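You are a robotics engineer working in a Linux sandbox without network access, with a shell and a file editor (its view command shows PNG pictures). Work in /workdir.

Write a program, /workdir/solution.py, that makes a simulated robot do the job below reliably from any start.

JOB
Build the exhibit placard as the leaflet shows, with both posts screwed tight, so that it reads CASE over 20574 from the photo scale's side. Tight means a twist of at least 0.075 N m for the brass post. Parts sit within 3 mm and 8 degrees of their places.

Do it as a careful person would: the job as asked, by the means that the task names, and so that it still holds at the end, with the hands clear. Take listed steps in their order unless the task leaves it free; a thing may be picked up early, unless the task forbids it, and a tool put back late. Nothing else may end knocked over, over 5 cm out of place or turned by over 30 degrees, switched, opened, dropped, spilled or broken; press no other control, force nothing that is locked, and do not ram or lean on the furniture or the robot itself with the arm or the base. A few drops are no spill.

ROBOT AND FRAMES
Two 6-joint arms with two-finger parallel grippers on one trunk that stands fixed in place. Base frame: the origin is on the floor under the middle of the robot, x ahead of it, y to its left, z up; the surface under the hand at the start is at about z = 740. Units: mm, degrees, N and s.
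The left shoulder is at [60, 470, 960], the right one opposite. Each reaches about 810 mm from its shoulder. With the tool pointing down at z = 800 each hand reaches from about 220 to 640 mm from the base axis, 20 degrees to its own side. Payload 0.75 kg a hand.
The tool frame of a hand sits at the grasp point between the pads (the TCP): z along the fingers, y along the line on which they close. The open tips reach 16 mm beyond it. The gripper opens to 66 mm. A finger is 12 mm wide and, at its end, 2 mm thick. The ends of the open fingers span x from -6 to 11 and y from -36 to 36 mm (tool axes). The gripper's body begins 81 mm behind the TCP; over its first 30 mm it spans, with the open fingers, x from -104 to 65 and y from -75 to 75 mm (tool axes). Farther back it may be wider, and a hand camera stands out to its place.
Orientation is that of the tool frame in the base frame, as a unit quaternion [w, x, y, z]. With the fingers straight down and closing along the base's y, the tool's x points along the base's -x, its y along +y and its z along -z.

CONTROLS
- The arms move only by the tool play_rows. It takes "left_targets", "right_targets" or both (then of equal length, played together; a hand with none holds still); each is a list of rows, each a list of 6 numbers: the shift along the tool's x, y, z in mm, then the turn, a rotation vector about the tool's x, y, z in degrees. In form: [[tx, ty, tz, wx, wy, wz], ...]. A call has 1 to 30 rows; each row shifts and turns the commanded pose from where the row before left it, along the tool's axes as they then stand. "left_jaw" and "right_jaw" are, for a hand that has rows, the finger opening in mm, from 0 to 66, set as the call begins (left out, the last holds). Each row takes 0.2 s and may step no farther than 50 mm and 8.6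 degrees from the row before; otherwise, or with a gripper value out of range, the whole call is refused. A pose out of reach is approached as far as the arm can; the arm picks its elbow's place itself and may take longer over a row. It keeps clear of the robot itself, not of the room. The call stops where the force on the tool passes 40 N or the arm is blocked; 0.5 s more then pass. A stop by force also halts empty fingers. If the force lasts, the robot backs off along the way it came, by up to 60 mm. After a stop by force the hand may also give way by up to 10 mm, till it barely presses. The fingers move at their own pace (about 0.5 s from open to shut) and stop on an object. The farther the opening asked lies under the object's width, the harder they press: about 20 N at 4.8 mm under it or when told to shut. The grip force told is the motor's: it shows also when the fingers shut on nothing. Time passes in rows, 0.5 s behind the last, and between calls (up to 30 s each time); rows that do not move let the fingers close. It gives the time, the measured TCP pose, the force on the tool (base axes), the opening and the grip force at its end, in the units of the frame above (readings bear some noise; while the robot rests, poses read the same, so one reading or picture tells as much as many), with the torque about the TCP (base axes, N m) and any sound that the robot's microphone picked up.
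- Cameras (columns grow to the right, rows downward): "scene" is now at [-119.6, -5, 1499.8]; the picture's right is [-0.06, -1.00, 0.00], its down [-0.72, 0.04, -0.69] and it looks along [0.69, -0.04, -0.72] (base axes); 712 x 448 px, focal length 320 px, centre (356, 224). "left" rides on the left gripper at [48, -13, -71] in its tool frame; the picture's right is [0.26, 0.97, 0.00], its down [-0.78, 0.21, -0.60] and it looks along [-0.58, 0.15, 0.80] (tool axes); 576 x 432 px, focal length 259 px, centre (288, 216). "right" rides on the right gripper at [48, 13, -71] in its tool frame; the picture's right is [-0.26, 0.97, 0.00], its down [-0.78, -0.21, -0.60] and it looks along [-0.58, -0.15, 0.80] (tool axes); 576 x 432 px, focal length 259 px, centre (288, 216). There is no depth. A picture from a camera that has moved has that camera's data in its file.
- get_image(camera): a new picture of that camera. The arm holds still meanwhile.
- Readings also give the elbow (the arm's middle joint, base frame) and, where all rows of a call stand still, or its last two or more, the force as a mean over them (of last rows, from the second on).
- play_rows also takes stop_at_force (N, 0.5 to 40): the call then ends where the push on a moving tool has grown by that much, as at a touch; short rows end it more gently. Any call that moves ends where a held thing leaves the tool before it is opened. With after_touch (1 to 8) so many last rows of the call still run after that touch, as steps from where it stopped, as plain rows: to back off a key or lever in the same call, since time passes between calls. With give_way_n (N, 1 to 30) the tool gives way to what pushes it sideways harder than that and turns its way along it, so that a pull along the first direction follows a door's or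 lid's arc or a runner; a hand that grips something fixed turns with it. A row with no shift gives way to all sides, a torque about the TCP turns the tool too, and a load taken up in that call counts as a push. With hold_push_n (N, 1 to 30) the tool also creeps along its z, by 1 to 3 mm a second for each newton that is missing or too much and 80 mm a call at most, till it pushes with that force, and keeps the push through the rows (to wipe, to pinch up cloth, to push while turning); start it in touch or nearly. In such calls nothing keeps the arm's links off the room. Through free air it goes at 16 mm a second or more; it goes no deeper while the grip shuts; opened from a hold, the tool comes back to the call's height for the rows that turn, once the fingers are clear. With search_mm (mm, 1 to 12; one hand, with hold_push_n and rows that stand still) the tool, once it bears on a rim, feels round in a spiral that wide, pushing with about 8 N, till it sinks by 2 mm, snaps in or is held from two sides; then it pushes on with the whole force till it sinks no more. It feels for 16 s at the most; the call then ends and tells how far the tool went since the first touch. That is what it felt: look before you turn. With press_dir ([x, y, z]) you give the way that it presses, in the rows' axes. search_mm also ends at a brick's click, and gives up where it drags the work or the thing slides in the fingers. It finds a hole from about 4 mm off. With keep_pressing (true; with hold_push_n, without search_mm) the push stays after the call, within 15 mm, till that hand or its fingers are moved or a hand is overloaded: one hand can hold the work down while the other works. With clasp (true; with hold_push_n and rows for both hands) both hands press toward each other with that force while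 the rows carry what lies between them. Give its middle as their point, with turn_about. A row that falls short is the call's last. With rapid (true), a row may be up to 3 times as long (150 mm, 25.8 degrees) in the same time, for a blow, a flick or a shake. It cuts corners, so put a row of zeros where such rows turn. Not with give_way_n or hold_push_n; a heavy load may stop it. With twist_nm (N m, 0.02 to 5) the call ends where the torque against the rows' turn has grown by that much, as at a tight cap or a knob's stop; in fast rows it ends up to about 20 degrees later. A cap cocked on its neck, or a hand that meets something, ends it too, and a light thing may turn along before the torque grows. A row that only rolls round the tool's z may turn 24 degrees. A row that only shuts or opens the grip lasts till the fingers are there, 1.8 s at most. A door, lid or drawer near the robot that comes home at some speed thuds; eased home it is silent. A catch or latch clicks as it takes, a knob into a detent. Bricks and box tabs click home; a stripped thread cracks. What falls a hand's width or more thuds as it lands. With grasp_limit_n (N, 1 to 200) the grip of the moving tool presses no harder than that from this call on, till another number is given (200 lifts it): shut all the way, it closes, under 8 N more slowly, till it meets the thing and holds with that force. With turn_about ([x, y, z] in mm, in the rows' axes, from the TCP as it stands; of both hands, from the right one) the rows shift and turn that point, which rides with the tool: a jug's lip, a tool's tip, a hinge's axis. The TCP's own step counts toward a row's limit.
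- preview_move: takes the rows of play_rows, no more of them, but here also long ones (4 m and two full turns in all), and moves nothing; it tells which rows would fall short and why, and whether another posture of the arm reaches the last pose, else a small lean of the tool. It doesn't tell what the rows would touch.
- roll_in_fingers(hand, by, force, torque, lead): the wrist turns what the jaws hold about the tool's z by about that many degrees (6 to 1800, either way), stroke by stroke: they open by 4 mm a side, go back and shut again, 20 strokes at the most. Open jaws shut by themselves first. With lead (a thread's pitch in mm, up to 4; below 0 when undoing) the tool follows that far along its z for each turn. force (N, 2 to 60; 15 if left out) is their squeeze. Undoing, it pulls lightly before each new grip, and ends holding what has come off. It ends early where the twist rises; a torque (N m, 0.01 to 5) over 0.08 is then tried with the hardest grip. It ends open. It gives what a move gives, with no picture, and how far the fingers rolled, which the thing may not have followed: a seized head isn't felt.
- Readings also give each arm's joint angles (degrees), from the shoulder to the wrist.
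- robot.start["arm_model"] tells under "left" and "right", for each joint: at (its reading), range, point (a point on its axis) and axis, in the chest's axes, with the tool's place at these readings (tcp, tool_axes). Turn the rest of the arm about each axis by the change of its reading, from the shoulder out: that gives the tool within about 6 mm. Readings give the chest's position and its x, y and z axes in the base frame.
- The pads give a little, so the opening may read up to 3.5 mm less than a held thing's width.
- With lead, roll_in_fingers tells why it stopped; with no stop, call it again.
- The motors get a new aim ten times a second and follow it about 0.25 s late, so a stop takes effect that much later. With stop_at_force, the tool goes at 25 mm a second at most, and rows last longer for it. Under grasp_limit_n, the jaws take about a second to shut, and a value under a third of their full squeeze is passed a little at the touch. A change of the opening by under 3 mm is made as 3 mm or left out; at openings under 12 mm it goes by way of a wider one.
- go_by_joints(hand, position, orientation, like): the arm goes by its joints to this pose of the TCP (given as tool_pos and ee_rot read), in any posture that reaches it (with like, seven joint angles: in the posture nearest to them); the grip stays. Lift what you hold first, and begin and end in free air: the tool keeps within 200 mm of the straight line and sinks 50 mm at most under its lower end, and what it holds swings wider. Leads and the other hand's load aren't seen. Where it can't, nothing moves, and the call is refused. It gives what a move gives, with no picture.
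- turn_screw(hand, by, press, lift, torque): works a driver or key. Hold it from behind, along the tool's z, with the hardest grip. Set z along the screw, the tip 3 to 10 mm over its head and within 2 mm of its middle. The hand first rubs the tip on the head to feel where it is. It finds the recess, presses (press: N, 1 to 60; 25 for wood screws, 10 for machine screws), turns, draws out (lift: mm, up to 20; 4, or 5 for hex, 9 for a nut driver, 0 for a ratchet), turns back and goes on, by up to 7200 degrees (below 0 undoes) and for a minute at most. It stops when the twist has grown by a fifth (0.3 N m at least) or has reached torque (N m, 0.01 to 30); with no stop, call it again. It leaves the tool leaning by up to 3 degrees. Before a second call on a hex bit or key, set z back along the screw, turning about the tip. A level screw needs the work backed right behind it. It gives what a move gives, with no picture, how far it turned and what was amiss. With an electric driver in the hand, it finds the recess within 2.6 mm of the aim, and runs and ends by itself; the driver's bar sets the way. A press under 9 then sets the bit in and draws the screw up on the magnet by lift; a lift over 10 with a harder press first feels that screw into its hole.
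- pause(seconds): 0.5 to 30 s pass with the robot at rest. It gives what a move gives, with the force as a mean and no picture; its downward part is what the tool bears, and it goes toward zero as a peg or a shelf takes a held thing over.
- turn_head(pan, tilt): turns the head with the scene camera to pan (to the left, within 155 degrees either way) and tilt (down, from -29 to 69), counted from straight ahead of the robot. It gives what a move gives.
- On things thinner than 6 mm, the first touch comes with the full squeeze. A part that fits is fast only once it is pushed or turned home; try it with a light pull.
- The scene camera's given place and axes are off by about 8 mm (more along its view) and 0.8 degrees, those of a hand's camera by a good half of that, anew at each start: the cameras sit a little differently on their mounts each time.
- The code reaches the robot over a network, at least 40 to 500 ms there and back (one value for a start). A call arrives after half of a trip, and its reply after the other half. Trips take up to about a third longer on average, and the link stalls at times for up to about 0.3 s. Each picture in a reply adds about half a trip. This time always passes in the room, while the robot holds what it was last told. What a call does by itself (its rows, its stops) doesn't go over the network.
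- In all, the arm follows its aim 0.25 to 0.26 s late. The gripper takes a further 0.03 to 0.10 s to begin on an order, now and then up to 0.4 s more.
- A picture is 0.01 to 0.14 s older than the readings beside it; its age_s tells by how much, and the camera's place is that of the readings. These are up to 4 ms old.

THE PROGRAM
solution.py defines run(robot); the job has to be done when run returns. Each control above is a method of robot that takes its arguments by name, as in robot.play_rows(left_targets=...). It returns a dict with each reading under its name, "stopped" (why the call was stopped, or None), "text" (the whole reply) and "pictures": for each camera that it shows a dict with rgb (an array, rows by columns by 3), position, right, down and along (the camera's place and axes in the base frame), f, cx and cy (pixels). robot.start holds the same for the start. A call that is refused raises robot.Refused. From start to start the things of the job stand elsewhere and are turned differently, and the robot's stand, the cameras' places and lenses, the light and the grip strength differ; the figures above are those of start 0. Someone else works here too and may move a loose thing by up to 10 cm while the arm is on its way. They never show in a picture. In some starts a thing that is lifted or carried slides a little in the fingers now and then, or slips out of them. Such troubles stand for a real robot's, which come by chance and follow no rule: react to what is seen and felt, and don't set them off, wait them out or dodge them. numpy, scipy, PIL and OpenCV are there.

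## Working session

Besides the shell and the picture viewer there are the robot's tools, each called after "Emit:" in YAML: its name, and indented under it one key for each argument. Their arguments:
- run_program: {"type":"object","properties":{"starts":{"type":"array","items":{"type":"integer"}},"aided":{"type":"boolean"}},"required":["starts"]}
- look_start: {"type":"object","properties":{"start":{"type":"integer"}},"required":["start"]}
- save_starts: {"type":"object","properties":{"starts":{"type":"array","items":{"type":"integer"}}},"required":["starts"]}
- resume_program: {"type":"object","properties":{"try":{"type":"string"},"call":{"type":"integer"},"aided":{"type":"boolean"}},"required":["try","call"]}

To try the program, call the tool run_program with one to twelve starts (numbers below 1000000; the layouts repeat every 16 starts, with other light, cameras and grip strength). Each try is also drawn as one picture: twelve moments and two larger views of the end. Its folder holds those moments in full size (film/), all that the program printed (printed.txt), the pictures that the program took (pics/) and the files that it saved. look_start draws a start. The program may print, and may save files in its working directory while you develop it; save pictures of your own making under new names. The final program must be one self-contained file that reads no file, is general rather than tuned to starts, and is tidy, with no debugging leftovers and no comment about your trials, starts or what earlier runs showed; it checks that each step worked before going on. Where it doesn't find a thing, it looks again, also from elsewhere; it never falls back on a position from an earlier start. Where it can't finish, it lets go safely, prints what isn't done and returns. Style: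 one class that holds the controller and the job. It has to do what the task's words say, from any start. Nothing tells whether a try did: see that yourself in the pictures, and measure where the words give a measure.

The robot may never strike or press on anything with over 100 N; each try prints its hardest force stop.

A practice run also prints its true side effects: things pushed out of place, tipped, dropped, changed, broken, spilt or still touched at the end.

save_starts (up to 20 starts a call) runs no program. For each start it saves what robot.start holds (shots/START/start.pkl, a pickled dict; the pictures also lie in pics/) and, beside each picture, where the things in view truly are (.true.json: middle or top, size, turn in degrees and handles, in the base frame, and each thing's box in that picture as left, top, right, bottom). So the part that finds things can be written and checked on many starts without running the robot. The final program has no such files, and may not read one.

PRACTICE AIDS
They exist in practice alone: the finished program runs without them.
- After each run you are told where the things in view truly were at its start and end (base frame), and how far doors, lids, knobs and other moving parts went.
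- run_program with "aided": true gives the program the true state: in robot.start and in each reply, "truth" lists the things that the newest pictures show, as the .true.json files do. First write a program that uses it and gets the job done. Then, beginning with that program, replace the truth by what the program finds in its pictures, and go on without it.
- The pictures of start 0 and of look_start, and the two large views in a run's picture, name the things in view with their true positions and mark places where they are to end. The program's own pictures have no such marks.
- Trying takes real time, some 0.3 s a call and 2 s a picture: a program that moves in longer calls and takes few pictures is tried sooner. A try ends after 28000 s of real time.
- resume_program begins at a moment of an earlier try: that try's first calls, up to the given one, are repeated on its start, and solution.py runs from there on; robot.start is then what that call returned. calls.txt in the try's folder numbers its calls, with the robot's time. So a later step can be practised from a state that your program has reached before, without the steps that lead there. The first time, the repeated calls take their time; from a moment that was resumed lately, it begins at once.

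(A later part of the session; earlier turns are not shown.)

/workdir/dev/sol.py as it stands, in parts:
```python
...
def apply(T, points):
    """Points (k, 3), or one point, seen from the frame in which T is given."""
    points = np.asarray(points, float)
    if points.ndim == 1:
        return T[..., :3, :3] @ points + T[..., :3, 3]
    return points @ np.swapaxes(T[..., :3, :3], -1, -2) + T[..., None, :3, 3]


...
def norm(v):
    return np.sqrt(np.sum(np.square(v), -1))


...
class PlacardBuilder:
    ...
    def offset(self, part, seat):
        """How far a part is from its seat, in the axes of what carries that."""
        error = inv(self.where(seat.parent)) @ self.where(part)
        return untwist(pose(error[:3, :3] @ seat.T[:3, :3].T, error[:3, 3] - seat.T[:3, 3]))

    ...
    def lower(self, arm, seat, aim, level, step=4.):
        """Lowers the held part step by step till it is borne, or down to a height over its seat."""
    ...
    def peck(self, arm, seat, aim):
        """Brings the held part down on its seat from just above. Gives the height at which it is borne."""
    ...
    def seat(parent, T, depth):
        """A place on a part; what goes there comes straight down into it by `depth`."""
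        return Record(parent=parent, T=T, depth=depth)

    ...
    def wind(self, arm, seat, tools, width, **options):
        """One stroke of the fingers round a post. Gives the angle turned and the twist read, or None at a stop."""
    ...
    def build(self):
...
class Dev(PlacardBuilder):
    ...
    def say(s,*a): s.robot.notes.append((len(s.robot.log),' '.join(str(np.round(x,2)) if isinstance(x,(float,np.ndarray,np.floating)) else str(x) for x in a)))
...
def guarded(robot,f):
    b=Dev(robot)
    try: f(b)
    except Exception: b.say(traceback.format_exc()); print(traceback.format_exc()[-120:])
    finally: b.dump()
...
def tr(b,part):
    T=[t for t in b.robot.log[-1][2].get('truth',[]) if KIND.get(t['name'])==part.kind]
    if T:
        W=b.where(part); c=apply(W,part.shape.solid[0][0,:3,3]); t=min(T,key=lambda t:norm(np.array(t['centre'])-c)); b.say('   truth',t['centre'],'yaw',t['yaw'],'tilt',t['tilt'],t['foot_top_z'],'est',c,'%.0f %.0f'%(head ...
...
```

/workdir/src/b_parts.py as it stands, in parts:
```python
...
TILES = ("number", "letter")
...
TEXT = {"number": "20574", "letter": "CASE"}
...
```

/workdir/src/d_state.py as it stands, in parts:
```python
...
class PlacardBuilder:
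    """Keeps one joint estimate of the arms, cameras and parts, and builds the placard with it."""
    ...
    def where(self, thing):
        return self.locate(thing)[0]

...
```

```bash
cd /workdir && cat src/j_steps.py; cat dev/devlib.py dev/e10.py dev/e11.py dev/build.py dev/show.py dev/calls.py
```

```text
    # ------------------------------------------------------------ the steps

    @staticmethod
    def seat(parent, T, depth):
        """A place on a part; what goes there comes straight down into it by `depth`."""
        return Record(parent=parent, T=T, depth=depth)

    def bring(self, arm, seat):
        """Carries the held part to its seat. A bar hides that from the hand, so it halts short for a look."""
        part = arm.held
        if part.kind in BARS:
            self.travel(arm, self.over(arm, seat, seat.depth + HOVER + 8, (0, -60)))
            self.check_hold(arm, seat.parent)
        self.travel(arm, self.over(arm, seat, seat.depth + HOVER))
        self.check_hold(arm, seat.parent)

    def insert(self, arm, seat):
        """Puts the held part into its seat, trying afresh whenever it lands on the rim."""
        part, aim = arm.held, np.zeros(2)
        self.bring(arm, seat)
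        part.strayed = True
        for attempt in range(14):
            if part.kind == "post" and part.strayed:
                # One picture ranges a post poorly; standing it beside its hole gives its true height.
                part.strayed = False
                self.peck(arm, seat, (0, -8))
                self.rests_at(part, seat, seat.depth)
            scatter = self.rng.normal(size=2) * min(attempt // 3, 3) * .4
            if self.peck(arm, seat, aim + scatter) < min(seat.depth / 2, 3.5):
                return
            aim = np.clip(aim - .5 * (self.offset(part, seat)[:2] - scatter), -2, 2)
        self.line(arm, self.over(arm, seat, seat.depth + HOVER))
        raise Setback("the %s doesn't go into its place" % part.kind)

    def sits(self, part, seat):
        """Whether a part, as last measured, is home in its seat."""
        T = self.where(seat.parent) @ seat.T
        gaps = [untwist(inv(T @ spin) @ self.where(part)) for spin in part.shape.spins]
        gap = min(gaps, key=lambda gap: abs(gap[5]))
        slope = abs(gap[4]) * RAD * part.shape.solid[1][0, 0] * .9
        return norm(gap[:2]) < 5 and gap[2] + slope < (3 if part.kind in ("post", "scale") else 4.5) and abs(gap[3]) < 6

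    def confirm(self, arm, part, seat):
        """Checks that a part which was just let go is in its seat, if need be with a second look."""
        part.placed = bool(self.track(self.picture(arm), part, .5)) and self.sits(part, seat)
        if not part.placed:
            view = self.look(self.middle(part), [part, seat.parent], part.shape.nearness, (30, 70))
            if view:
                self.track(view, seat.parent, stray=NUDGED)
                self.loosen(part.link, [3, 3, 3, 5, 2, 2])
                part.found = self.track(view, part, .5) is not False
            part.placed = part.found and self.sits(part, seat)
        if not part.placed:
            self.attach(part, None, self.where(part), [2, 2, 2, 3, 3, 3])
            raise Setback("the %s isn't in its place" % part.kind)

    def put(self, part, seat):
        """Fetches a part and leaves it in its seat."""
        turned = self.tilted(seat) if part.kind == "scale" else Record(**vars(seat))
        arm = self.fetch(part, turned)
        if part.kind in TILES:
            place = part.place
            self.read_row(part.kind)
            if part.place != place or part.flip:
                raise Setback("the tile was misread")
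        if part.kind == "scale":
            self.bring(arm, turned)
            self.peck(arm, turned, (0, 0))
        else:
            self.insert(arm, turned)
        self.let_go(arm, seat.parent)
        if part.kind == "scale":
            self.attach(part, seat.parent, seat.T, [1.5, 1.5, 1.5, 6, 1, .6])
        elif part.kind == "rail" and part.link.value[0, 0] < 0:
            self.reframe(part, turn(Z, 180))
        self.confirm(arm, part, seat)

    def plan_stroke(self, post, seat):
        """The arm, and its tool poses from the seat, for the longest stroke round a post with the least lean."""
        angles, around = np.arange(0, 720, 8), self.obstacles([], [post])
        for lean in (0, 4, 7, 10, 13, 16):
            options = []
            for arm, sign in itertools.product(self.arms.values(), (1, -1)):
                tools = shift(z=82) @ turn(Z, -angles) @ turn(Y, sign * lean) @ DOWN
                q = self.joints_for(arm, self.where(seat.parent) @ seat.T @ tools)
                good = (joint_room(q) > 0) & (self.room(arm, q, 30, around, 10.) > 4)
                good[1:] &= abs(np.diff(q[:, 5])) < 90
                options += [(arm, tools[run[1:]]) for run in np.split(np.arange(len(angles)), np.flatnonzero(~good))]
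            arm, tools = max(options, key=lambda option: len(option[1]))
            if len(tools) > 9:
                return arm, tools
        raise Setback("the post's top is out of reach")

    def wind(self, arm, seat, tools, width, **options):
        """One stroke of the fingers round a post. Gives the angle turned and the twist read, or None at a stop."""
        self.loosen(seat.parent.link, [.4, .4, 0, 0, 0, .15])
        self.track(self.picture(arm), seat.parent, stray=NUDGED)
        tools, zero = self.where(seat.parent) @ seat.T @ tools, arm.zero.value
        self.line(arm, tools[0], step=8)
        self.settle(arm, tools[0], np.zeros(3), within=.9, tries=3)
        self.set_jaw(arm, 0, 4)
        if abs(arm.gap - width) > 2.5:
            raise Setback("the fingers missed the post")
        path = inverse(forward(arm.q + zero) @ inv(tools[0]) @ tools[1:]) - zero
        done = self.follow(arm, path, rest=0, free=False, **options)
        torque = self.reading[arm.hand + "_ft_torque"][2] if done else None
        reached = norm(untwist(inv(tools) @ self.where(arm))[:, 3:]).argmin()
        self.set_jaw(arm, 30, 3)
        self.follow(arm, self.joints_for(arm, tools[reached::-1]), free=False)
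        return reached * norm(untwist(inv(tools[0]) @ tools[1])[3:]), torque

    def screw(self, post, seat):
        """Runs an entered post down by its shaft, then tightens it by its collar, where the grip gives more twist."""
        arm, tools = self.plan_stroke(post, seat)
        self.park(self.other(arm))
        self.travel(arm, self.within_reach(arm, self.where(seat.parent) @ seat.T @ shift(z=72) @ tools[0]), 40)
        self.track(self.picture(arm), seat.parent, stray=NUDGED)
        self.line(arm, self.where(seat.parent) @ seat.T @ tools[0])
        running, torque = [], 0
        while torque is not None or post.turned < 1000:
            turned, torque = self.wind(arm, seat, tools, 11, twist_nm=.05)
            post.turned += max(turned, 50)
            running += [] if torque is None else [torque]
            if post.turned > 2400:
                post.placed, post.turned = False, 0
                raise Setback("the post's thread doesn't take")
        tools = turn(Z, -np.arange(0, 41, 4)) @ shift(z=-30) @ tools[0] @ shift(-3)
        twists = []
        while len(twists) < 3 or len(twists) < 7 and sorted(twists)[-2] < TIGHT:
            twists.append((self.wind(arm, seat, tools, 15.3)[1] or 0) - np.median(running or [0]))
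        self.line(arm, self.within_reach(arm, shift(z=100) @ self.where(arm)))
        self.attach(post, seat.parent, seat.T @ shift(z=-THREAD), [.2, .2, 1, .3, .3, .1])
        post.twist = max(twists)

    @staticmethod
    def tilted(seat):
        """The hand must lean away from the title, so the scale goes in by its front edge and tips back."""
        return Record(**{**vars(seat), "T": seat.T @ shift(0, -10.5, 3) @ turn(X, SCALE_ROLL) @ shift(0, 12, 0)})

    def early_moves(self, tasks):
        """Yields holds that bring forward the parts which the growing placard would put out of reach."""
        for index, task in enumerate(tasks):
            before = [other for other in tasks[:index] if other.step < task.step]
            if task.part.kind == "post" or task.part.parent or not before:
                continue
            built = [moved(self.where(other.seat.parent) @ other.seat.T, other.part.shape.solid) for other in before]
            later = joined([self.obstacles([], [other.part for other in before + [task]])] + built)
            seat = self.tilted(task.seat) if task.part.kind == "scale" else task.seat
            holds = self.holds(task.part, self.arms.values(), task.part.shape.grips, seat, later, later)
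            cost = min(hold.take for hold in holds)
            try:
                hold = self.plan(task.part, seat, later=later) if cost > 6 else None
            except Setback:
                continue
            if hold and hold.take < cost - 1:
                yield task.part, hold

    # ------------------------------------------------------------ the job

    def tasks(self):
        """The leaflet's steps, with each part's seat."""
        rail_foot, title_foot = PLATE + SHOULDER - 2 * THREAD, PLATE + POST - 2 * THREAD - SOCKET
        rail, title, scale = (self.every(kind)[0] for kind in BARS)
        posts = sorted(self.every("post"), key=lambda post: post.link.value[0, 3] if post.parent is self.base
                       else -self.where(post)[1, 3] / 1000)
        steps = [[(post, side * HOLE, ROW, PLATE - THREAD, THREAD) for post, side in zip(posts, (-1, 1))],
                 [(tile, PITCH * (tile.place - 2), ROW, PLATE - SLOT, SLOT) for tile in self.read_row("number")],
                 [(rail, 0, ROW, rail_foot, POST - SHOULDER)],
                 [(tile, PITCH * (tile.place - 1.5), ROW, rail_foot + 18 - SLOT, SLOT) for tile in self.read_row("letter")],
                 [(title, 0, ROW, title_foot, SOCKET)], [(scale, 0, FRAME, PLATE, 4)]]
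        tasks = [Record(step=step, part=part, seat=self.seat(self.base, shift(x, y, z), depth))
                 for step, rows in enumerate(steps) for part, x, y, z, depth in rows]
        for task in tasks:
            if task.part.kind == "letter" and rail.placed:
                task.seat.parent, task.seat.T = rail, shift(0, -ROW, -rail_foot) @ task.seat.T
        return tasks

    def open_tasks(self):
        return [task for task in self.tasks() if not task.part.placed or task.part.kind == "post" and not task.part.twist]

    def work(self):
        """Does the open tasks, step by step."""
        cleared = None
        while self.open_tasks():
            tasks = self.open_tasks()
            task = min(tasks, key=lambda task: (task.step, not hasattr(task.part.parent, "hand"), task.part.failures))
            if task.step != cleared and not any(arm.held for arm in self.arms.values()):
                cleared = task.step
                for part, hold in self.early_moves(tasks) if task.step in (0, 2, 3) else ():
                    self.pick(part, hold)
                    self.set_down(hold.arm, hold.station)
            task.part.failures += 1
            if not task.part.placed:
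                self.put(task.part, task.seat)
            if task.part.kind == "post":
                self.screw(task.part, task.seat)

    def review(self):
        """Looks at the finished placard from the front. Gives what is amiss."""
        tasks, amiss = self.tasks(), set()
        for x in (-80, 80):
            near = [task.part for task in tasks if task.part.kind != "post" and task.part.link.value[0, 3] * x > -800]
            view = self.look(apply(self.where(self.base), [x, 0, 70]), near, (190, 240), (25, 45),
                             [heading(self.where(self.base)) - 90], 25)
            if view and self.track(view, self.base, .5, NUDGED):
                amiss |= {part.kind for part in near if self.track(view, part, .4) is False}
        amiss |= {task.part.kind for task in self.tasks() if not self.sits(task.part, task.seat)}
        return ["a %s isn't seen in its place" % kind for kind in sorted(amiss)]

    def recover(self):
        """After a setback, notes what has slipped out and draws the hands back."""
        self.upset, self.unseen = True, boxes()
        for arm in self.arms.values():
            part = arm.held
            if part and arm.gap < 6:
                self.attach(part, None, self.where(part), np.zeros(6))
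                arm.held, part.found = None, False
            if arm.held:
                self.line(arm, self.within_reach(arm, shift(z=100) @ self.where(arm)))
            elif self.room(arm, arm.q[None], arm.gap)[0] < 20:
                self.set_jaw(arm, min(max(arm.gap + RELEASE, 30), OPEN))
                self.line(arm, self.within_reach(arm, self.where(arm) @ shift(z=-55)))

    def finish(self):
        """Sets down whatever is still held, and draws both hands clear."""
        for arm in self.arms.values():
            try:
                if arm.held:
                    stations = self.stations(arm.held)
                    costs = self.pose_costs(arm, stations @ inv(arm.held.link.value), OPEN, self.obstacles([], [arm.held]))
                    self.set_down(arm, stations[costs.argmin()])
                self.park(arm)
            except (Setback, self.robot.Refused) as trouble:
                print("The %s hand isn't clear: %s." % (arm.hand, trouble))

    def build(self):
        amiss = []
        for attempt in range(16):
            try:
                if attempt:
                    self.recover()
                if not self.base.measured:
                    self.calibrate()
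                self.survey()
                self.work()
                amiss = self.review()
                break
            except (Setback, self.robot.Refused) as trouble:
                print("Setback: %s." % trouble)
        amiss += ["the %s isn't fitted" % task.part.kind for task in self.open_tasks()]
        amiss += ["a post may not be tight" for post in self.every("post") if post.placed and post.twist < TIGHT]
        self.finish()
        print("Not done: %s." % "; ".join(amiss) if amiss else "The placard is built.")


def run(robot):
    PlacardBuilder(robot).build()
# ======== development only
import pickle,traceback,time
np.set_printoptions(precision=2,suppress=True,linewidth=160)
KIND={'placard base':'base','letter rail':'rail','title bar':'title','photo scale':'scale','brass post':'post','number tile':'number','letter tile':'letter','tile block':'block','leaflet':'leaflet'}
class Logged:
    def __init__(s,robot): s.robot=robot; s.start=robot.start; s.Refused=robot.Refused; s.log=[]; s.notes=[]; s.n=0
    def __getattr__(s,name):
        f=getattr(s.robot,name)
        def g(**a):
            try: r=f(**a)
            except s.Refused as e: s.log.append((name,a,{'refused':str(e)})); s.notes.append((len(s.log),'REFUSED %s %s'%(name,e))); raise
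            s.log.append((name,a,r))
            if 'text' in r and name!='get_image':
                extra=[l for l in r['text'].split('\n') if l.strip() and not any(l.startswith(k) for k in ('stops so far','clock','left_','right_','chest','head','truth','left joints','right joints'))]
                if extra: s.notes.append((len(s.log),'   <%s> '%name+' | '.join(extra)[:400]))
            return r
        return g
class Dev(PlacardBuilder):
    def __init__(s,robot):
        super().__init__(Logged(robot)); s.fits=[]; s.these=[]; s.lastfit=None; s.t0=time.process_time(); s.glyphs=[]
        for i,p in enumerate(s.parts): p.number=i
    def say(s,*a): s.robot.notes.append((len(s.robot.log),' '.join(str(np.round(x,2)) if isinstance(x,(float,np.ndarray,np.floating)) else str(x) for x in a)))
    def picture(s,arm=None):
        v=super().picture(arm); v.n=len(s.robot.log); return v
    def match(s,view,T,edges,cover):
        f=super().match(view,T,edges,cover); s.lastfit=f; s.these.append(f)
        if f: s.fits.append(dict(n=view.n,uv=f.uv,agrees=f.agrees,share=f.share,T=T@twist(f.change),kind=getattr(s,'tracking',None),f=view.f,centre=view.centre))
        return f
    def track(s,view,part,*a,**k):
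        s.tracking=part.kind; s.these=[]; was=part.strayed; part.strayed=False
        r=super().track(view,part,*a,**k); s.tracking=None
        if r is not None: s.say('   track',view.arm.hand[0] if view.arm else 's',part.kind,part.number,r,'STRAYED' if part.strayed else '',*[('%.2f n%d s%.0f %s'%(f.share,f.count,f.surprise,np.round(f.change,1)) if f else '-') for f in s.these])
        if len(s.these)>1 and s.these[1] and not part.strayed and r: s.fits.pop()
        elif len(s.these)>1 and s.these[0] and s.these[1]: s.fits.pop(-2)
        part.strayed|=was
        return r
    def dump(s):
        s.say('cpu',time.process_time()-s.t0,'clock',s.reading['clock'])
        pickle.dump((s.robot.start,s.robot.log),open('log.pkl','wb')); pickle.dump(s.fits,open('fits.pkl','wb')); pickle.dump(s.glyphs,open('glyphs.pkl','wb'))
        open('notes.txt','w').write(''.join('%d %s\n'%n for n in s.robot.notes))
    def dbg(s,view,tile,k,size,grey,likeness,contrast,weight): s.glyphs.append((getattr(view,'n',0),tile.number,k,size,grey,likeness,contrast,weight))
    def from_truth(s,truth,sig=(1,1,.2,.1,.1,1)):
        for t in truth:
            k=KIND.get(t['name'])
            if k:
                p=[p for p in s.every(k) if not p.found][0]; p.found=p.measured=True
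                s.attach(p,None,shift(t['centre'][0],t['centre'][1],t['foot_top_z'][0])@turn(Z,t['yaw']),(2,2,.5,2,2,.1) if k=='post' else sig)
    def of(s,kind): return [p for p in s.parts if p.kind==kind]
    def adopt(s,view,part,T):
        super().adopt(view,part,T); s.say('ADOPT',view.arm.hand[0] if view.arm else 's',part.kind,part.number,part.found,T[:3,3].round(),'%.0f %.0f'%(heading(T),tilt(T)),'merit %.2f fill %.2f'%s.merit,'share %.2f'%(s.lastfit.share if s.lastfit else 0))
    def plan(s,part,seat,*a,**k):
        h=super().plan(part,seat,*a,**k); s.say('PLAN',part.kind,part.number,h.arm.hand,'w',h.width,'lean %.0f off %.0f'%(np.degrees(np.arctan2(h.grip[2,0],-h.grip[2,2])),norm(untwist(inv(h.grip)@h.approach)[3:])*(part.kind!='post')),'take %.1f give %.1f'%(h.take,h.give),'' if h.station is None else 'station %s %.0f'%(h.station[:2,3].round(),heading(h.station))); return h
    def check(s,truth):
        out=[]; B=[t for t in truth if t['name']=='placard base']; W=shift(*B[0]['centre'][:2],740)@turn(Z,B[0]['yaw'])@inv(s.where(s.base)) if B and s.base.found else np.eye(4)
        for p in s.parts:
            if not p.found: out.append('no-'+p.kind); continue
            T=[t for t in truth if KIND.get(t['name'])==p.kind]
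            if not T or p.kind=='leaflet': continue
            c=apply(W,s.middle(p))[:2]; t=min(T,key=lambda t:norm(c-t['centre'][:2])); d=norm(c-t['centre'][:2]); a=(heading(s.where(p))-t['yaw']+180)%360-180
            if p.kind not in TILES+('base',) or not p.measured: a=(a+90)%180-90
            if d>(6 if p.measured else 16) or abs(a)>(5 if p.measured else 30) and p.kind!='post': out.append('BAD-%s%d(%.0f,%.0f)'%(p.kind,p.number,d,a))
        return out
def guarded(robot,f):
    b=Dev(robot)
    try: f(b)
    except Exception: b.say(traceback.format_exc()); print(traceback.format_exc()[-120:])
    finally: b.dump()
def status(b,arm,tag):
    r=b.reading; h=arm.hand
    b.say(tag,'t',r['clock'],'F',r[h+'_force'],'T',r[h+'_ft_torque'],'gap',arm.gap,r[h+'_grasp_force'])
def truth(b,name,near):
    T=[t for t in b.robot.log[-1][2].get('truth',[]) if t['name']==name]
    if T: t=min(T,key=lambda t:norm(np.array(t['centre'])-near)); b.say('   truth',{k:v for k,v in t.items() if k not in('box','name','size')})
def tr(b,part):
    T=[t for t in b.robot.log[-1][2].get('truth',[]) if KIND.get(t['name'])==part.kind]
    if T:
        W=b.where(part); c=apply(W,part.shape.solid[0][0,:3,3]); t=min(T,key=lambda t:norm(np.array(t['centre'])-c)); b.say('   truth',t['centre'],'yaw',t['yaw'],'tilt',t['tilt'],t['foot_top_z'],'est',c,'%.0f %.0f'%(heading(W),tilt(W)))
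def _peck(s,arm,seat,aim):
    h=PlacardBuilder.peck(s,arm,seat,aim); tr(s,arm.held); s.say('PECK',arm.held.kind,'aim',np.array(aim,float),'hover',s.hov[:3],'felt',s.felt[:3],'seen',s.offset(arm.held,seat),'F',arm.force); return h
def _lower(s,arm,seat,*a,**k):
    s.hov=s.offset(arm.held,seat); h=PlacardBuilder.lower(s,arm,seat,*a,**k); s.felt=s.offset(arm.held,seat); return h
Dev.peck=_peck; Dev.lower=_lower
def _wind(s,arm,seat,tools,width,torque):
    n=len(s.robot.log); r=PlacardBuilder.wind(s,arm,seat,tools,width,torque); h=arm.hand
    calls=[c for c in s.robot.log[n:] if c[0]=='play_rows']; i=[k for k,c in enumerate(calls) if 'twist_nm' in c[1]]
    s.picture(arm); T=s.robot.log[-1][2].get('truth',[]); P=apply(s.where(seat.parent)@seat.T,66*Z)
    y=[(t['yaw'],t['foot_top_z'][0]) for t in T if t['name']=='brass post' and norm(t['centre']-P)<20]; B=[(t['centre'][:2],t['yaw']) for t in T if t['name']=='placard base']
    s.say('WIND n',len(tools),'nm',torque,'%.0f %s'%r,'tz',[c[2][h+'_ft_torque'][2] for c in calls[i[0]-1:i[-1]+1]],'Fz',calls[i[0]-1][2][h+'_force'][2],'grip',calls[i[0]][2][h+'_grasp_force'],calls[i[0]-1][2][h+'_finger_gap'],calls[i[-1]][2][h+'_finger_gap'],y,B)
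    return r
Dev.wind=_wind
def _peck(s,arm,seat,aim):
    s.hov=None; h=PlacardBuilder.peck(s,arm,seat,aim); tr(s,arm.held); s.say('PECK',arm.held.kind,'%.1f'%h,'aim',np.array(aim,float),'hover',s.hov[:3],'seen',s.offset(arm.held,seat),'F',arm.force); return h
def _lower(s,arm,seat,*a,**k):
    if s.hov is None: s.hov=s.offset(arm.held,seat)
    PlacardBuilder.lower(s,arm,seat,*a,**k)
Dev.peck=_peck; Dev.lower=_lower
def begin(b):
    b.from_truth(b.robot.start['truth']); blocks(b,[t for t in b.robot.start['truth'] if t['name']!='post block']); b.cal()
    base=b.of('base')[0]; P=b.of('post')
    for p in P: p.shape=STORED_POST
    A,B=[b.where(p)[:3,3] for p in P]; b.blocks.append(moved(shift(*(A+B)[:2]/2,TABLE)@turn(Z,np.degrees(np.arctan2(*(A-B)[1::-1]))),boxes((-50,50,-22,22,0,36))))
    for arm in b.arms.values():
        b.park(b.other(arm))
        for k,(d,x) in enumerate((((260,320),0),((180,240),-90*SIDE[arm.hand]))):
            b.track(b.look([arm],apply(b.where(base),[x,0,20]),[base],d),base)
    v=b.look([b.arms['right']],(A+B)/2+70*Z,P,(150,200),elevation=(30,55))
    for p in P: b.track(v,p,.5)
    return base,P
def exp(b):
    base,P=begin(b)
    S=lambda p,x,y,z,d:b.seat(p,shift(x,y,z),d)
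    def put(part,seat): b.put(part,seat); tr(b,part); b.say('PUT',part.kind,b.offset(part,seat))
    for post,s in zip(sorted(P,key=lambda p:-b.where(p)[1,3]),(-1,1)):
        seat=S(base,s*HOLE,ROW,PLATE-THREAD,THREAD); put(post,seat); b.screw(post,seat)
    put(b.of('rail')[0],S(base,0,ROW,PLATE+SHOULDER-2*THREAD,POST-SHOULDER))
    put(b.of('title')[0],S(base,0,ROW,PLATE+POST-2*THREAD-SOCKET,SOCKET))
    scale=b.of('scale')[0]; seat=S(base,0,FRAME,PLATE,4); b.lay_scale(scale,seat); tr(b,scale); b.say('PUT scale',b.offset(scale,seat)); tr(b,base)
def run(robot): guarded(robot,exp)
def exp(b):
    b.calibrate()
    try: b.survey()
    finally:
        T={(t['name'],tuple(t['centre'])):t for c in b.robot.log for t in c[2].get('truth',[])}
        b.say('RESULT',b.check(list(T.values())),'pics',sum(c[0]=='get_image' for c in b.robot.log),'sure',np.array([p.sureness for p in b.parts if p.kind in TILES]))
        b.say('TILES',[(p.number,TEXT[p.kind][p.place],b.where(p)[:3,3].round().tolist()) for p in b.parts if p.kind in TILES])
def run(robot): guarded(robot,exp)
import sys,glob
files=sorted(glob.glob('/workdir/src/*.py'))
src=''.join(open(f).read() for f in files)
if len(sys.argv)>1:
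    src+='\n'+open('/workdir/dev/devlib.py').read()+'\n'
    for f in sys.argv[1:]: src+=open(f).read()
open('/workdir/solution.py','w').write(src)
open('/workdir/dev/sol.py','w').write(src)
# python3 dev/show.py RUN n1,n2,.. | a-b  [cols] [scale]: pictures with their fits
import sys,pickle,numpy as np,cv2
run=sys.argv[1]; st,log=pickle.load(open(f'/workdir/runs/{run}/log.pkl','rb')); fits=pickle.load(open(f'/workdir/runs/{run}/fits.pkl','rb'))
if '-' in sys.argv[2]: a,b=map(int,sys.argv[2].split('-')); ns=[n for n in range(a,min(b,len(log))+1) if log[n-1][0]=='get_image']
else: ns=list(map(int,sys.argv[2].split(',')))
cols=int(sys.argv[3]) if len(sys.argv)>3 else 3; k=float(sys.argv[4]) if len(sys.argv)>4 else 1; ims=[]
for n in ns:
    name,a,r=log[n-1]; im=cv2.resize(r['pictures'][a['camera']]['rgb'][:,:,::-1],None,fx=k,fy=k,interpolation=cv2.INTER_CUBIC)
    for f in fits:
        if f['n']==n and len(sys.argv)<6:
            for u,i in zip(((f['uv']+.5)*k-.5)[::1 if k>=1 else 2],f['agrees'][::1 if k>=1 else 2]): cv2.circle(im,tuple(np.round(u*8).astype(int).tolist()),4,(0,255,0) if i else (255,0,255),-1,cv2.LINE_AA,3)
    if a['camera']!='scene': im=np.ascontiguousarray(im[::-1,::-1])
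    cv2.putText(im,f"{n} {a['camera']}",(4,14),0,.5,(0,255,255)); ims.append(im)
h=max(i.shape[0] for i in ims); w=max(i.shape[1] for i in ims); W=np.zeros((h*((len(ims)+cols-1)//cols),w*min(cols,len(ims)),3),np.uint8)
for i,im in enumerate(ims): W[i//cols*h:,i%cols*w:][:im.shape[0],:im.shape[1]]=im
cv2.imwrite('/workdir/v/a.png',W); print(ns)
# python3 dev/calls.py RUN a b hand
import sys,pickle,numpy as np
np.set_printoptions(precision=1,suppress=True,linewidth=200)
st,log=pickle.load(open(f'/workdir/runs/{sys.argv[1]}/log.pkl','rb'))
for n in range(int(sys.argv[2]),min(int(sys.argv[3]),len(log))+1):
    name,a,r=log[n-1]
    if name!='play_rows': print(n,name,a if name!='go_by_joints' else '',r.get('refused','')); continue
    h='left' if 'left_targets' in a else 'right'; R=np.array(a[h+'_targets'])
    print(n,h[0],len(R),R.sum(0),a.get(h+'_jaw',''),'pos',np.array(r[h+'_tool_pos']),'q',np.delete(r[h+'_joint angles'],2),'F',np.array(r[h+'_force']),'gap',r[h+'_finger_gap'],r['stopped'] or '')
```

```bash
cd /workdir && cat > dev/e12.py <<'EOF'
def _peck(s,arm,seat,aim):
    s.hov=None; h=PlacardBuilder.peck(s,arm,seat,aim); tr(s,arm.held); s.say('PECK',arm.held.kind,'%.1f'%h,'aim',np.array(aim,float),'hover',s.hov[:3],'seen',s.offset(arm.held,seat),'F',arm.force); return h
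def _lower(s,arm,seat,*a,**k):
    if s.hov is None: s.hov=s.offset(arm.held,seat)
    PlacardBuilder.lower(s,arm,seat,*a,**k)
Dev.peck=_peck; Dev.lower=_lower; Dev.hov=None
def _wind(s,arm,seat,tools,width,**o):
    n=len(s.robot.log); r=PlacardBuilder.wind(s,arm,seat,tools,width,**o); h=arm.hand
    T=[t for c in s.robot.log[n:] for t in c[2].get('truth',[])]; P=apply(s.where(seat.parent)@seat.T,66*Z)
    y=[(t['yaw'],t['foot_top_z'][0]) for t in T if t['name']=='brass post' and norm(t['centre']-P)<20][:1]; B=[(t['centre'][:2],t['yaw']) for t in T if t['name']=='placard base'][:1]
    s.say('WIND',h,'n',len(tools),'%.0f %s'%r,'before',y,B)
    return r
Dev.wind=_wind
def _mark(name):
    def f(s,*a,**k):
        p=[x for x in a if hasattr(x,'kind')]
        s.say('>>',name,*[(x.kind,x.number) for x in p],'t=%.0f'%s.reading['clock']); r=getattr(PlacardBuilder,name)(s,*a,**k)
        if name in('put',): tr(s,p[0]); s.say('PUT',p[0].kind,s.offset(p[0],a[1]))
        if name=='screw': s.say('SCREWED',p[0].turned,'%.3f'%p[0].twist)
        if name=='survey': s.say('TILES',[(p.number,TEXT[p.kind][p.place],'%.2f'%p.sureness) for p in s.parts if p.kind in TILES])
        return r
    setattr(Dev,name,f)
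for _n in('survey','put','screw','pick','set_down','review','recover','finish','confirm'): _mark(_n)
_print=print
def exp(b):
    global print
    def print(*a): b.say('PRINT',*a); _print(*a)
    b.build()
def run(robot): guarded(robot,exp)
EOF
python3 dev/build.py dev/e12.py && python3 -c "import solution"
```

```text
(no output)
```

Emit:
run_program:
  starts: [0,1]
  aided: true

```text
start 0: the program ran to its end; ended at 3363 s after 2576 calls; force stops 0; side effects: none; picture: runs/020_start0/film.png
truly, at the start (base frame, mm): placard base middle [445.0, -22.0, 754.0], turned -96.0 degrees; number tile middle [310.0, 300.0, 765.0], turned 176.0 degrees; number tile middle [594.0, 287.0, 765.0], turned -42.0 degrees; number tile middle [314.0, 466.0, 765.0], turned 105.0 degrees; number tile middle [318.0, 374.0, 765.0], turned -73.0 degrees; number tile middle [330.0, 169.0, 765.0], turned -6.0 degrees; letter tile middle [443.0, 495.0, 765.0], turned 0.0 degrees; letter tile middle [634.0, 401.0, 765.0], turned 60.0 degrees; letter tile middle [659.0, 241.0, 765.0], turned 106.0 degrees; letter tile middle [632.0, 195.0, 765.0], turned -178.0 degrees; letter rail middle [303.0, -11.0, 749.0], turned -103.0 degrees; title bar middle [580.0, -52.0, 758.0], turned -94.0 degrees; photo scale middle [366.0, -392.0, 748.0], turned 109.0 degrees; brass post middle [495.0, -272.0, 812.0], turned -105.0 degrees; brass post middle [479.0, -330.0, 812.0], turned -105.0 degrees; tile block middle [450.0, 315.0, 748.0], turned -90.0 degrees
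truly, at the end (base frame, mm): placard base middle [432.0, -19.0, 754.0], turned -92.0 degrees; number tile middle [454.0, 77.0, 777.0], turned -92.0 degrees; number tile middle [453.0, 29.0, 777.0], turned -92.0 degrees; number tile middle [451.0, -19.0, 777.0], turned -92.0 degrees; number tile middle [451.0, -66.0, 777.0], turned -92.0 degrees; number tile middle [400.0, -283.0, 765.0], turned 1.0 degrees; letter tile middle [443.0, 495.0, 765.0], turned 0.0 degrees; letter tile middle [634.0, 401.0, 765.0], turned 60.0 degrees; letter tile middle [659.0, 241.0, 765.0], turned 106.0 degrees; letter tile middle [632.0, 195.0, 765.0], turned -178.0 degrees; letter rail middle [303.0, -11.0, 749.0], turned -103.0 degrees; title bar middle [580.0, -52.0, 758.0], turned -94.0 degrees; photo scale middle [366.0, -392.0, 748.0], turned 109.0 degrees; brass post middle [455.0, 119.0, 822.0], turned 14.0 degrees; brass post middle [448.0, -157.0, 822.0], turned 48.0 degrees; powder jar middle [365.0, -555.0, 763.0], turned -90.0 degrees
Setback: the number doesn't go into its place.
Setback: the left arm was stopped on its way.
Setback: the left arm was stopped on its way.
Setback: the number doesn't go into its place.
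Setback: the number doesn't go into its place.
Setback: the number doesn't go into its place.
Setback: the number doesn't go into its place.
Setback: the number doesn't go into its place.
Setback: the number doesn't go into its place.
Setback: the number doesn't go into its place.
Setback: the number doesn't go into its place.
Setback: the number doesn't go into its place.
Setback: the number doesn't go into its place.
Setback: the number doesn't go into its place.
Setback: the number doesn't go into its place.
Setback: the number doesn't go into its place.
Not done: the number isn't fitted; the rail isn't fitted; the letter isn't fitted; the letter isn't fitted; the letter isn't fitted; the letter isn't fitted; the title isn't fitted; the scale isn't fitted.

start 1: the program ran to its end; ended at 1395 s after 704 calls; force stops 0; side effects: none; picture: runs/020_start1/film.png
truly, at the start (base frame, mm): placard base middle [474.0, 52.0, 754.0], turned -87.0 degrees; number tile middle [307.0, 535.0, 765.0], turned -62.0 degrees; number tile middle [303.0, 402.0, 765.0], turned -69.0 degrees; number tile middle [604.0, 355.0, 765.0], turned 58.0 degrees; number tile middle [307.0, 465.0, 765.0], turned -175.0 degrees; number tile middle [632.0, 13.0, 765.0], turned -100.0 degrees; letter tile middle [613.0, 214.0, 765.0], turned 16.0 degrees; letter tile middle [310.0, 305.0, 765.0], turned 106.0 degrees; letter tile middle [617.0, 273.0, 765.0], turned 8.0 degrees; letter tile middle [290.0, 261.0, 765.0], turned -5.0 degrees; letter rail middle [322.0, 24.0, 749.0], turned -95.0 degrees; title bar middle [565.0, 70.0, 758.0], turned -90.0 degrees; photo scale middle [424.0, -232.0, 748.0], turned -81.0 degrees; brass post middle [634.0, -183.0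, 812.0], turned -92.0 degrees; brass post middle [633.0, -243.0, 812.0], turned -92.0 degrees; tile block middle [450.0, 365.0, 748.0], turned -90.0 degrees
truly, at the end (base frame, mm): placard base middle [471.0, 52.0, 754.0], turned -87.0 degrees; number tile middle [487.0, 149.0, 777.0], turned -87.0 degrees; number tile middle [489.0, 101.0, 777.0], turned -87.0 degrees; number tile middle [491.0, 54.0, 777.0], turned -87.0 degrees; number tile middle [494.0, 5.0, 777.0], turned -87.0 degrees; number tile middle [497.0, -43.0, 777.0], turned -87.0 degrees; letter tile middle [303.0, 0.0, 765.0], turned -81.0 degrees; letter tile middle [310.0, 305.0, 765.0], turned 106.0 degrees; letter tile middle [617.0, 273.0, 765.0], turned 8.0 degrees; letter tile middle [290.0, 261.0, 765.0], turned -5.0 degrees; letter rail middle [492.0, 52.0, 815.0], turned -87.0 degrees; title bar middle [600.0, 477.0, 758.0], turned -56.0 degrees; photo scale middle [424.0, -232.0, 748.0], turned -81.0 degrees; brass post middle [484.0, 191.0, 822.0], turned -177.0 degrees; brass post middle [498.0, -85.0, 822.0], turned 16.0 degrees; powder jar middle [365.0, -505.0, 763.0], turned -90.0 degrees
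Setback: the rail is not where it was.
Setback: the rail is not where it was.
Setback: the rail is not where it was.
Setback: the rail is not where it was.
Setback: the rail is not where it was.
Setback: the rail is not where it was.
Setback: the rail is not where it was.
Setback: the rail is not where it was.
Setback: the rail is not where it was.
Setback: the rail is not where it was.
Setback: the rail is not where it was.
Setback: the rail is not where it was.
Setback: the rail is not where it was.
Setback: the rail is not where it was.
Setback: the rail is not where it was.
Setback: the rail is not where it was.
Not done: the letter isn't fitted; the letter isn't fitted; the letter isn't fitted; the letter isn't fitted; the title isn't fitted; the scale isn't fitted.
```

```bash
cd /workdir && grep -v "   track\|ADOPT" runs/020_start0/notes.txt | cut -c1-230 | head -120
```

```text
19 >> survey t=29
62 TILES [(8, 'C', '0.67'), (9, 'S', '0.07'), (10, 'A', '0.33'), (11, 'E', '1.81'), (12, '4', '0.33'), (13, '7', '0.39'), (14, '2', '0.39'), (15, '0', '0.60'), (16, '5', '0.82')]
62 >> put ('post', 6) t=135
62 PLAN post 6 right w 16 lean -50 off 0 take 2.4 give 2.0 
62 >> pick ('post', 6) t=135
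82    truth [478.0, 118.0, 830.0] yaw 8.0 tilt 0 [764.0, 896.0] est [482.05 117.82 829.46] 68 1
82 PECK post 3.7 aim [ 0. -8.] hover [ 0.12 -7.69  6.75] seen [-2.44 -4.09  3.62  0.3   0.79 -0.37] F [ 0.8 -0.4  4.4]
92    truth [485.0, 118.0, 830.0] yaw 9.0 tilt 0 [764.0, 896.0] est [488.84 117.56 829.66] 68 1
92 PECK post 3.9 aim [0. 0.] hover [0.47 0.01 7.96] seen [-3.32  2.9   3.84  0.44  1.08 -0.05] F [-5.4 -5.2  4.8]
103    truth [481.0, 113.0, 826.0] yaw 10.0 tilt 0 [760.0, 892.0] est [485.6  114.36 824.89] 69 0
103 PECK post -0.9 aim [ 1.66 -1.45] hover [ 2.26 -1.38  9.09] seen [ 1.22 -0.71 -0.95 -0.23  0.2   0.3 ] F [-7.8 -9.8  8.5]
106 >> confirm ('post', 6) t=198
107    truth [481.0, 113.0, 826.0] yaw 10.0 tilt 0 [760.0, 892.0] est [486.27 116.7  825.01] 69 2
107 PUT post [  1.3   -0.83  -0.78  -2.91   0.63 165.26]
107 >> screw ('post', 6) t=198
122 WIND left n 41 320 0.06 before [(10.0, 760.0)] [([445.0, -22.0], -96.0)]
133 WIND left n 41 320 0.09 before [(56.0, 759.0)] [([445.0, -22.0], -96.0)]
142 WIND left n 41 320 0.1 before [(105.0, 758.0)] [([445.0, -22.0], -96.0)]
153 WIND left n 41 320 0.05 before [(149.0, 757.0)] [([445.0, -22.0], -96.0)]
161 WIND left n 41 320 0.14 before [(-168.0, 757.0)] [([445.0, -22.0], -96.0)]
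165    <play_rows> stopped in row 4 (left hand): the torque grew by the amount asked; the commanded pose is now the measured one
167 WIND left n 41 24 None before [(20.0, 756.0)] [([443.0, -21.0], -96.0)]
175 WIND left n 11 40 0.17 before [(20.0, 756.0)] [([443.0, -21.0], -96.0)]
183 WIND left n 11 40 0.19 before [(10.0, 756.0)] [([443.0, -21.0], -96.0)]
190 WIND left n 11 40 0.16 before [(10.0, 756.0)] [([443.0, -21.0], -96.0)]
191 SCREWED 1650.0 0.100
191 >> put ('post', 7) t=409
191 PLAN post 7 right w 16 lean -30 off 0 take 1.7 give 0.5 
191 >> pick ('post', 7) t=409
215    truth [441.0, -161.0, 830.0] yaw 44.0 tilt 2 [764.0, 896.0] est [ 445.24 -157.75  829.65] -81 1
215 PECK post 3.6 aim [ 0. -8.] hover [ 3.33 -9.57  3.99] seen [ 2.42 -8.25  3.51  0.23 -0.83  0.11] F [-5.3 -5.9  8.9]
223    truth [450.0, -160.0, 826.0] yaw 44.0 tilt 0 [760.0, 892.0] est [ 453.61 -156.31  826.08] -81 1
223 PECK post 0.0 aim [0. 0.] hover [0.23 0.31 6.77] seen [-1.66  0.02 -0.04  0.25  0.61 -0.24] F [-2.2 -1.8  5.5]
226 >> confirm ('post', 7) t=469
227    truth [450.0, -160.0, 826.0] yaw 44.0 tilt 0 [760.0, 892.0] est [ 453.73 -157.73  826.02] -81 2
227 PUT post [-1.71 -0.12 -0.06  0.14  1.87 14.76]
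227 >> screw ('post', 7) t=469
241 WIND right n 42 328 0.09 before [(44.0, 760.0)] [([443.0, -21.0], -96.0)]
250 WIND right n 42 328 0.07 before [(80.0, 759.0)] [([443.0, -21.0], -96.0)]
260 WIND right n 42 328 0.07 before [(112.0, 758.0)] [([442.0, -21.0], -96.0)]
268 WIND right n 42 328 0.07 before [(145.0, 757.0)] [([442.0, -21.0], -96.0)]
273    <play_rows> stopped in row 19 (right hand): the torque grew by the amount asked; the commanded pose is now the measured one
275 WIND right n 42 136 None before [(177.0, 756.0)] [([442.0, -21.0], -96.0)]
284 WIND right n 11 40 0.17 before [(57.0, 756.0)] [([442.0, -21.0], -96.0)]
292 WIND right n 11 40 0.21 before [(44.0, 756.0)] [([442.0, -21.0], -96.0)]
301 WIND right n 11 40 0.22 before [(44.0, 756.0)] [([442.0, -21.0], -96.0)]
302 SCREWED 1448.0 0.150
302 >> put ('number', 14) t=663
302 PLAN number 14 left w 12 lean -0 off 0 take 0.0 give 0.2 
302 >> pick ('number', 14) t=663
324    truth [473.0, 71.0, 784.0] yaw -96.0 tilt 1 [759.0, 809.0] est [477.07  74.45 782.82] -96 0
324 PECK number 5.9 aim [0. 0.] hover [-0.5   0.13 16.01] seen [ 0.9   0.89  5.91  0.23 -0.01 -0.14] F [ 2.1 -2.3  9.7]
335    truth [473.0, 71.0, 784.0] yaw -96.0 tilt 0 [759.0, 809.0] est [477.15  74.56 782.99] -96 1
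335 PECK number 6.2 aim [-0.45 -0.44] hover [ 0.06 -0.9  15.35] seen [ 1.03  1.04  6.07  0.21 -0.48 -0.14] F [ 3.4 -4.1 10.8]
346    truth [472.0, 72.0, 784.0] yaw -96.0 tilt 0 [758.0, 809.0] est [475.99  75.64 782.74] -96 0
346 PECK number 5.8 aim [-0.96 -0.96] hover [ 0.86 -0.72 17.61] seen [-0.09 -0.13  5.82  0.16 -0.05 -0.23] F [ 1.4 -1.8 10. ]
357    truth [472.0, 73.0, 784.0] yaw -96.0 tilt 1 [759.0, 809.0] est [476.28  75.82 782.76] -96 0
357 PECK number 5.9 aim [-1.1  -0.48] hover [-1.02 -0.37 14.8 ] seen [-0.23  0.23  5.84  0.26 -0.12  0.07] F [-1.9 -0.5 11.7]
368    truth [472.0, 72.0, 784.0] yaw -96.0 tilt 1 [759.0, 809.0] est [476.04  75.32 782.81] -96 0
368 PECK number 6.0 aim [-0.66 -1.11] hover [-0.81 -1.33 15.56] seen [ 0.41  0.05  5.88  0.08 -0.37  0.1 ] F [-2.   2.4  7.8]
376    truth [472.0, 73.0, 784.0] yaw -96.0 tilt 1 [758.0, 809.0] est [476.13  75.88 782.52] -96 0
376 PECK number 5.6 aim [-1.13 -0.47] hover [-1.29 -0.28 15.81] seen [-0.25  0.18  5.59  0.09 -0.1  -0.19] F [ 0.5 -2.1  9.8]
386    truth [471.0, 73.0, 784.0] yaw -96.0 tilt 1 [758.0, 809.0] est [475.5   76.14 782.62] -96 0
386 PECK number 5.7 aim [-0.82 -1.19] hover [ 0.54 -1.49 13.45] seen [-0.43 -0.33  5.69  0.27 -0.07 -0.  ] F [ 0.5 -1.   6.6]
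394    truth [472.0, 73.0, 784.0] yaw -96.0 tilt 1 [758.0, 809.0] est [475.92  76.04 782.4 ] -96 0
394 PECK number 5.5 aim [-0.42 -1.57] hover [-0.28 -1.93 15.85] seen [-0.35  0.13  5.47  0.23 -0.07 -0.33] F [-1.2  0.4  9.2]
405    truth [472.0, 72.0, 784.0] yaw -96.0 tilt 1 [758.0, 809.0] est [476.36  75.57 782.42] -96 0
405 PECK number 5.6 aim [-0.65 -0.9 ] hover [-0.19 -0.23 14.84] seen [ 0.17  0.7   5.49  0.26 -0.25  0.01] F [ 1.5 -1.8 11.8]
415    truth [473.0, 71.0, 783.0] yaw -96.0 tilt 0 [758.0, 808.0] est [476.63  74.63 782.34] -96 0
415 PECK number 5.4 aim [ 1.62 -0.37] hover [ 0.12 -2.78 11.73] seen [ 0.99  0.99  5.4   0.08 -0.12  0.05] F [-1.4  1.1  8.4]
425    truth [473.0, 69.0, 789.0] yaw -96.0 tilt 1 [764.0, 814.0] est [477.21  72.17 787.75] -96 1
425 PECK number 11.1 aim [ 0.72 -0.6 ] hover [ 0.14 -2.26 16.06] seen [ 3.8   2.06 10.81  0.5  -1.01 -0.11] F [-4.2  3.7  8.5]
433    truth [471.0, 73.0, 783.0] yaw -96.0 tilt 1 [758.0, 809.0] est [475.19  76.4  782.15] -96 1
433 PECK number 5.3 aim [-2.27 -2.48] hover [-2.26 -2.46 14.59] seen [-0.49 -0.41  5.22  0.36 -0.36  0.06] F [-5.2  6.2  7.2]
445    truth [473.0, 71.0, 782.0] yaw -96.0 tilt 1 [757.0, 807.0] est [476.38  74.82 780.65] -96 0
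445 PECK number 3.7 aim [-0.    0.27] hover [ 0.92  0.16 16.03] seen [ 0.79  0.89  3.71  0.18  0.07 -0.05] F [ 0.4 -0.4 10.4]
454    truth [468.0, 72.0, 789.0] yaw -96.0 tilt 1 [764.0, 814.0] est [471.75  75.92 788.07] -96 0
454 PECK number 11.2 aim [-0.5  -4.11] hover [-0.01 -4.44 14.03] seen [ 0.33 -3.83 11.13  0.16 -0.24  0.05] F [-3.   3.3  6.5]
455 PRINT Setback: the number doesn't go into its place.
455 >> recover t=830
456 >> survey t=833
472 TILES [(8, 'C', '0.67'), (9, 'S', '0.07'), (10, 'A', '0.33'), (11, 'E', '1.81'), (12, '4', '0.33'), (13, '7', '0.40'), (14, '2', '0.99'), (15, '0', '0.60'), (16, '5', '0.82')]
472 >> put ('number', 14) t=886
472 PLAN number 14 left w 12 lean -1 off 0 take 0.0 give 0.1 
474    <play_rows> left hand out of reach, approached as far as the arm can: row 15 (row 15: the arm would meet the other arm; short by 8.0 mm and 0.0 degrees)
474 PRINT Setback: the left arm was stopped on its way.
474 >> recover t=895
477 >> survey t=900
493 TILES [(8, 'C', '0.67'), (9, 'S', '0.07'), (10, 'A', '0.33'), (11, 'E', '1.81'), (12, '4', '0.33'), (13, '7', '0.40'), (14, '2', '0.99'), (15, '0', '0.60'), (16, '5', '0.82')]
493 >> put ('number', 14) t=945
493 PLAN number 14 left w 12 lean -1 off 0 take 0.0 give 0.1 
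495    <play_rows> left hand out of reach, approached as far as the arm can: row 16 (row 16: the arm would meet the other arm; short by 15.0 mm and 1.0 degrees)
495 PRINT Setback: the left arm was stopped on its way.
495 >> recover t=955
498 >> survey t=960
499 REFUSED go_by_joints it found no way there; nothing moved
519 TILES [(8, 'C', '0.67'), (9, 'S', '0.07'), (10, 'A', '0.33'), (11, 'E', '1.81'), (12, '4', '0.33'), (13, '7', '0.40'), (14, '2', '0.99'), (15, '0', '0.60'), (16, '5', '0.82')]
519 >> put ('number', 14) t=1030
519 PLAN number 14 left w 12 lean -1 off 0 take 0.0 give 0.1 
524    <play_rows> left hand out of reach, approached as far as the arm can: row 1 (row 1: the arm would meet the other arm; short by 20.0 mm and 2.0 degrees)
526    <play_rows> left hand out of reach, approached as far as the arm can: row 2 (row 2: the arm would meet the other arm; short by 11.0 mm and 2.0 degrees)
527    <play_rows> left hand out of reach, approached as far as the arm can: row 1 (row 1: the arm would meet the other arm; short by 20.0 mm and 1.0 degrees)
528    <play_rows> left hand out of reach, approached as far as the arm can: row 1 (row 1: the arm would meet the other arm; short by 21.0 mm and 1.0 degrees)
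529    <play_rows> left hand out of reach, approached as far as the arm can: row 1 (row 1: the arm would meet the other arm; short by 20.0 mm and 1.0 degrees)
530    <play_rows> stopped in row 7 (left hand): the arm was blocked (hand on something outside); the commanded pose is now the measured one
531    truth [510.0, 108.0, 816.0] yaw -91.0 tilt 5 [789.0, 842.0] est [514.63 111.44 815.44] -91 5
531 PECK number 40.2 aim [0. 0.] hover [-36.24  35.2   39.01] seen [-37.95  35.6   38.65   1.9   -4.8    5.08] F [ 4.7 -4.5  2.2]
532    <play_rows> left hand out of reach, approached as far as the arm can: row 5 (row 5: the arm would meet the other arm; short by 9.0 mm and 1.0 degrees)
534    <play_rows> stopped in row 4 (left hand): the arm was blocked (hand on the other arm); the commanded pose is now the measured one
535    <play_rows> left hand out of reach, approached as far as the arm can: row 5 (row 5: the arm would meet the other arm; short by 10.0 mm and 1.0 degrees)
536    <play_rows> left hand out of reach, approached as far as the arm can: row 1 (row 1: the arm would meet the other arm; short by 11.0 mm and 1.0 degrees)
537    <play_rows> left hand out of reach, approached as far as the arm can: row 1 (row 1: the arm would meet the other arm; short by 21.0 mm and 2.0 degrees)
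538    <play_rows> stopped in row 7 (left hand): the arm was blocked (hand on something outside); the commanded pose is now the measured one
539    truth [512.0, 113.0, 816.0] yaw -90.0 tilt 2 [790.0, 841.0] est [515.82 115.34 815.33] -91 2
539 PECK number 38.7 aim [ 2. -2.] hover [-43.47  35.28  38.11] seen [-43.72  36.28  38.46   1.83  -0.74   5.21] F [ 0.1 -0.7  0.2]
542    <play_rows> left hand out of reach, approached as far as the arm can: row 5 (row 5: the arm would meet the other arm; short by 11.0 mm and 1.0 degrees)
543    <play_rows> left hand out of reach, approached as far as the arm can: row 1 (row 1: the arm would meet the other arm; short by 22.0 mm and 2.0 degrees)
544    <play_rows> left hand out of reach, approached as far as the arm can: row 1 (row 1: the arm would meet the other arm; short by 22.0 mm and 2.0 degrees)
545    <play_rows> left hand out of reach, approached as far as the arm can: row 1 (row 1: the arm would meet the other arm; short by 21.0 mm and 2.0 degrees)
546    <play_rows> stopped in row 15 (left hand): the arm was blocked (hand on something outside); the commanded pose is now the measured one
```

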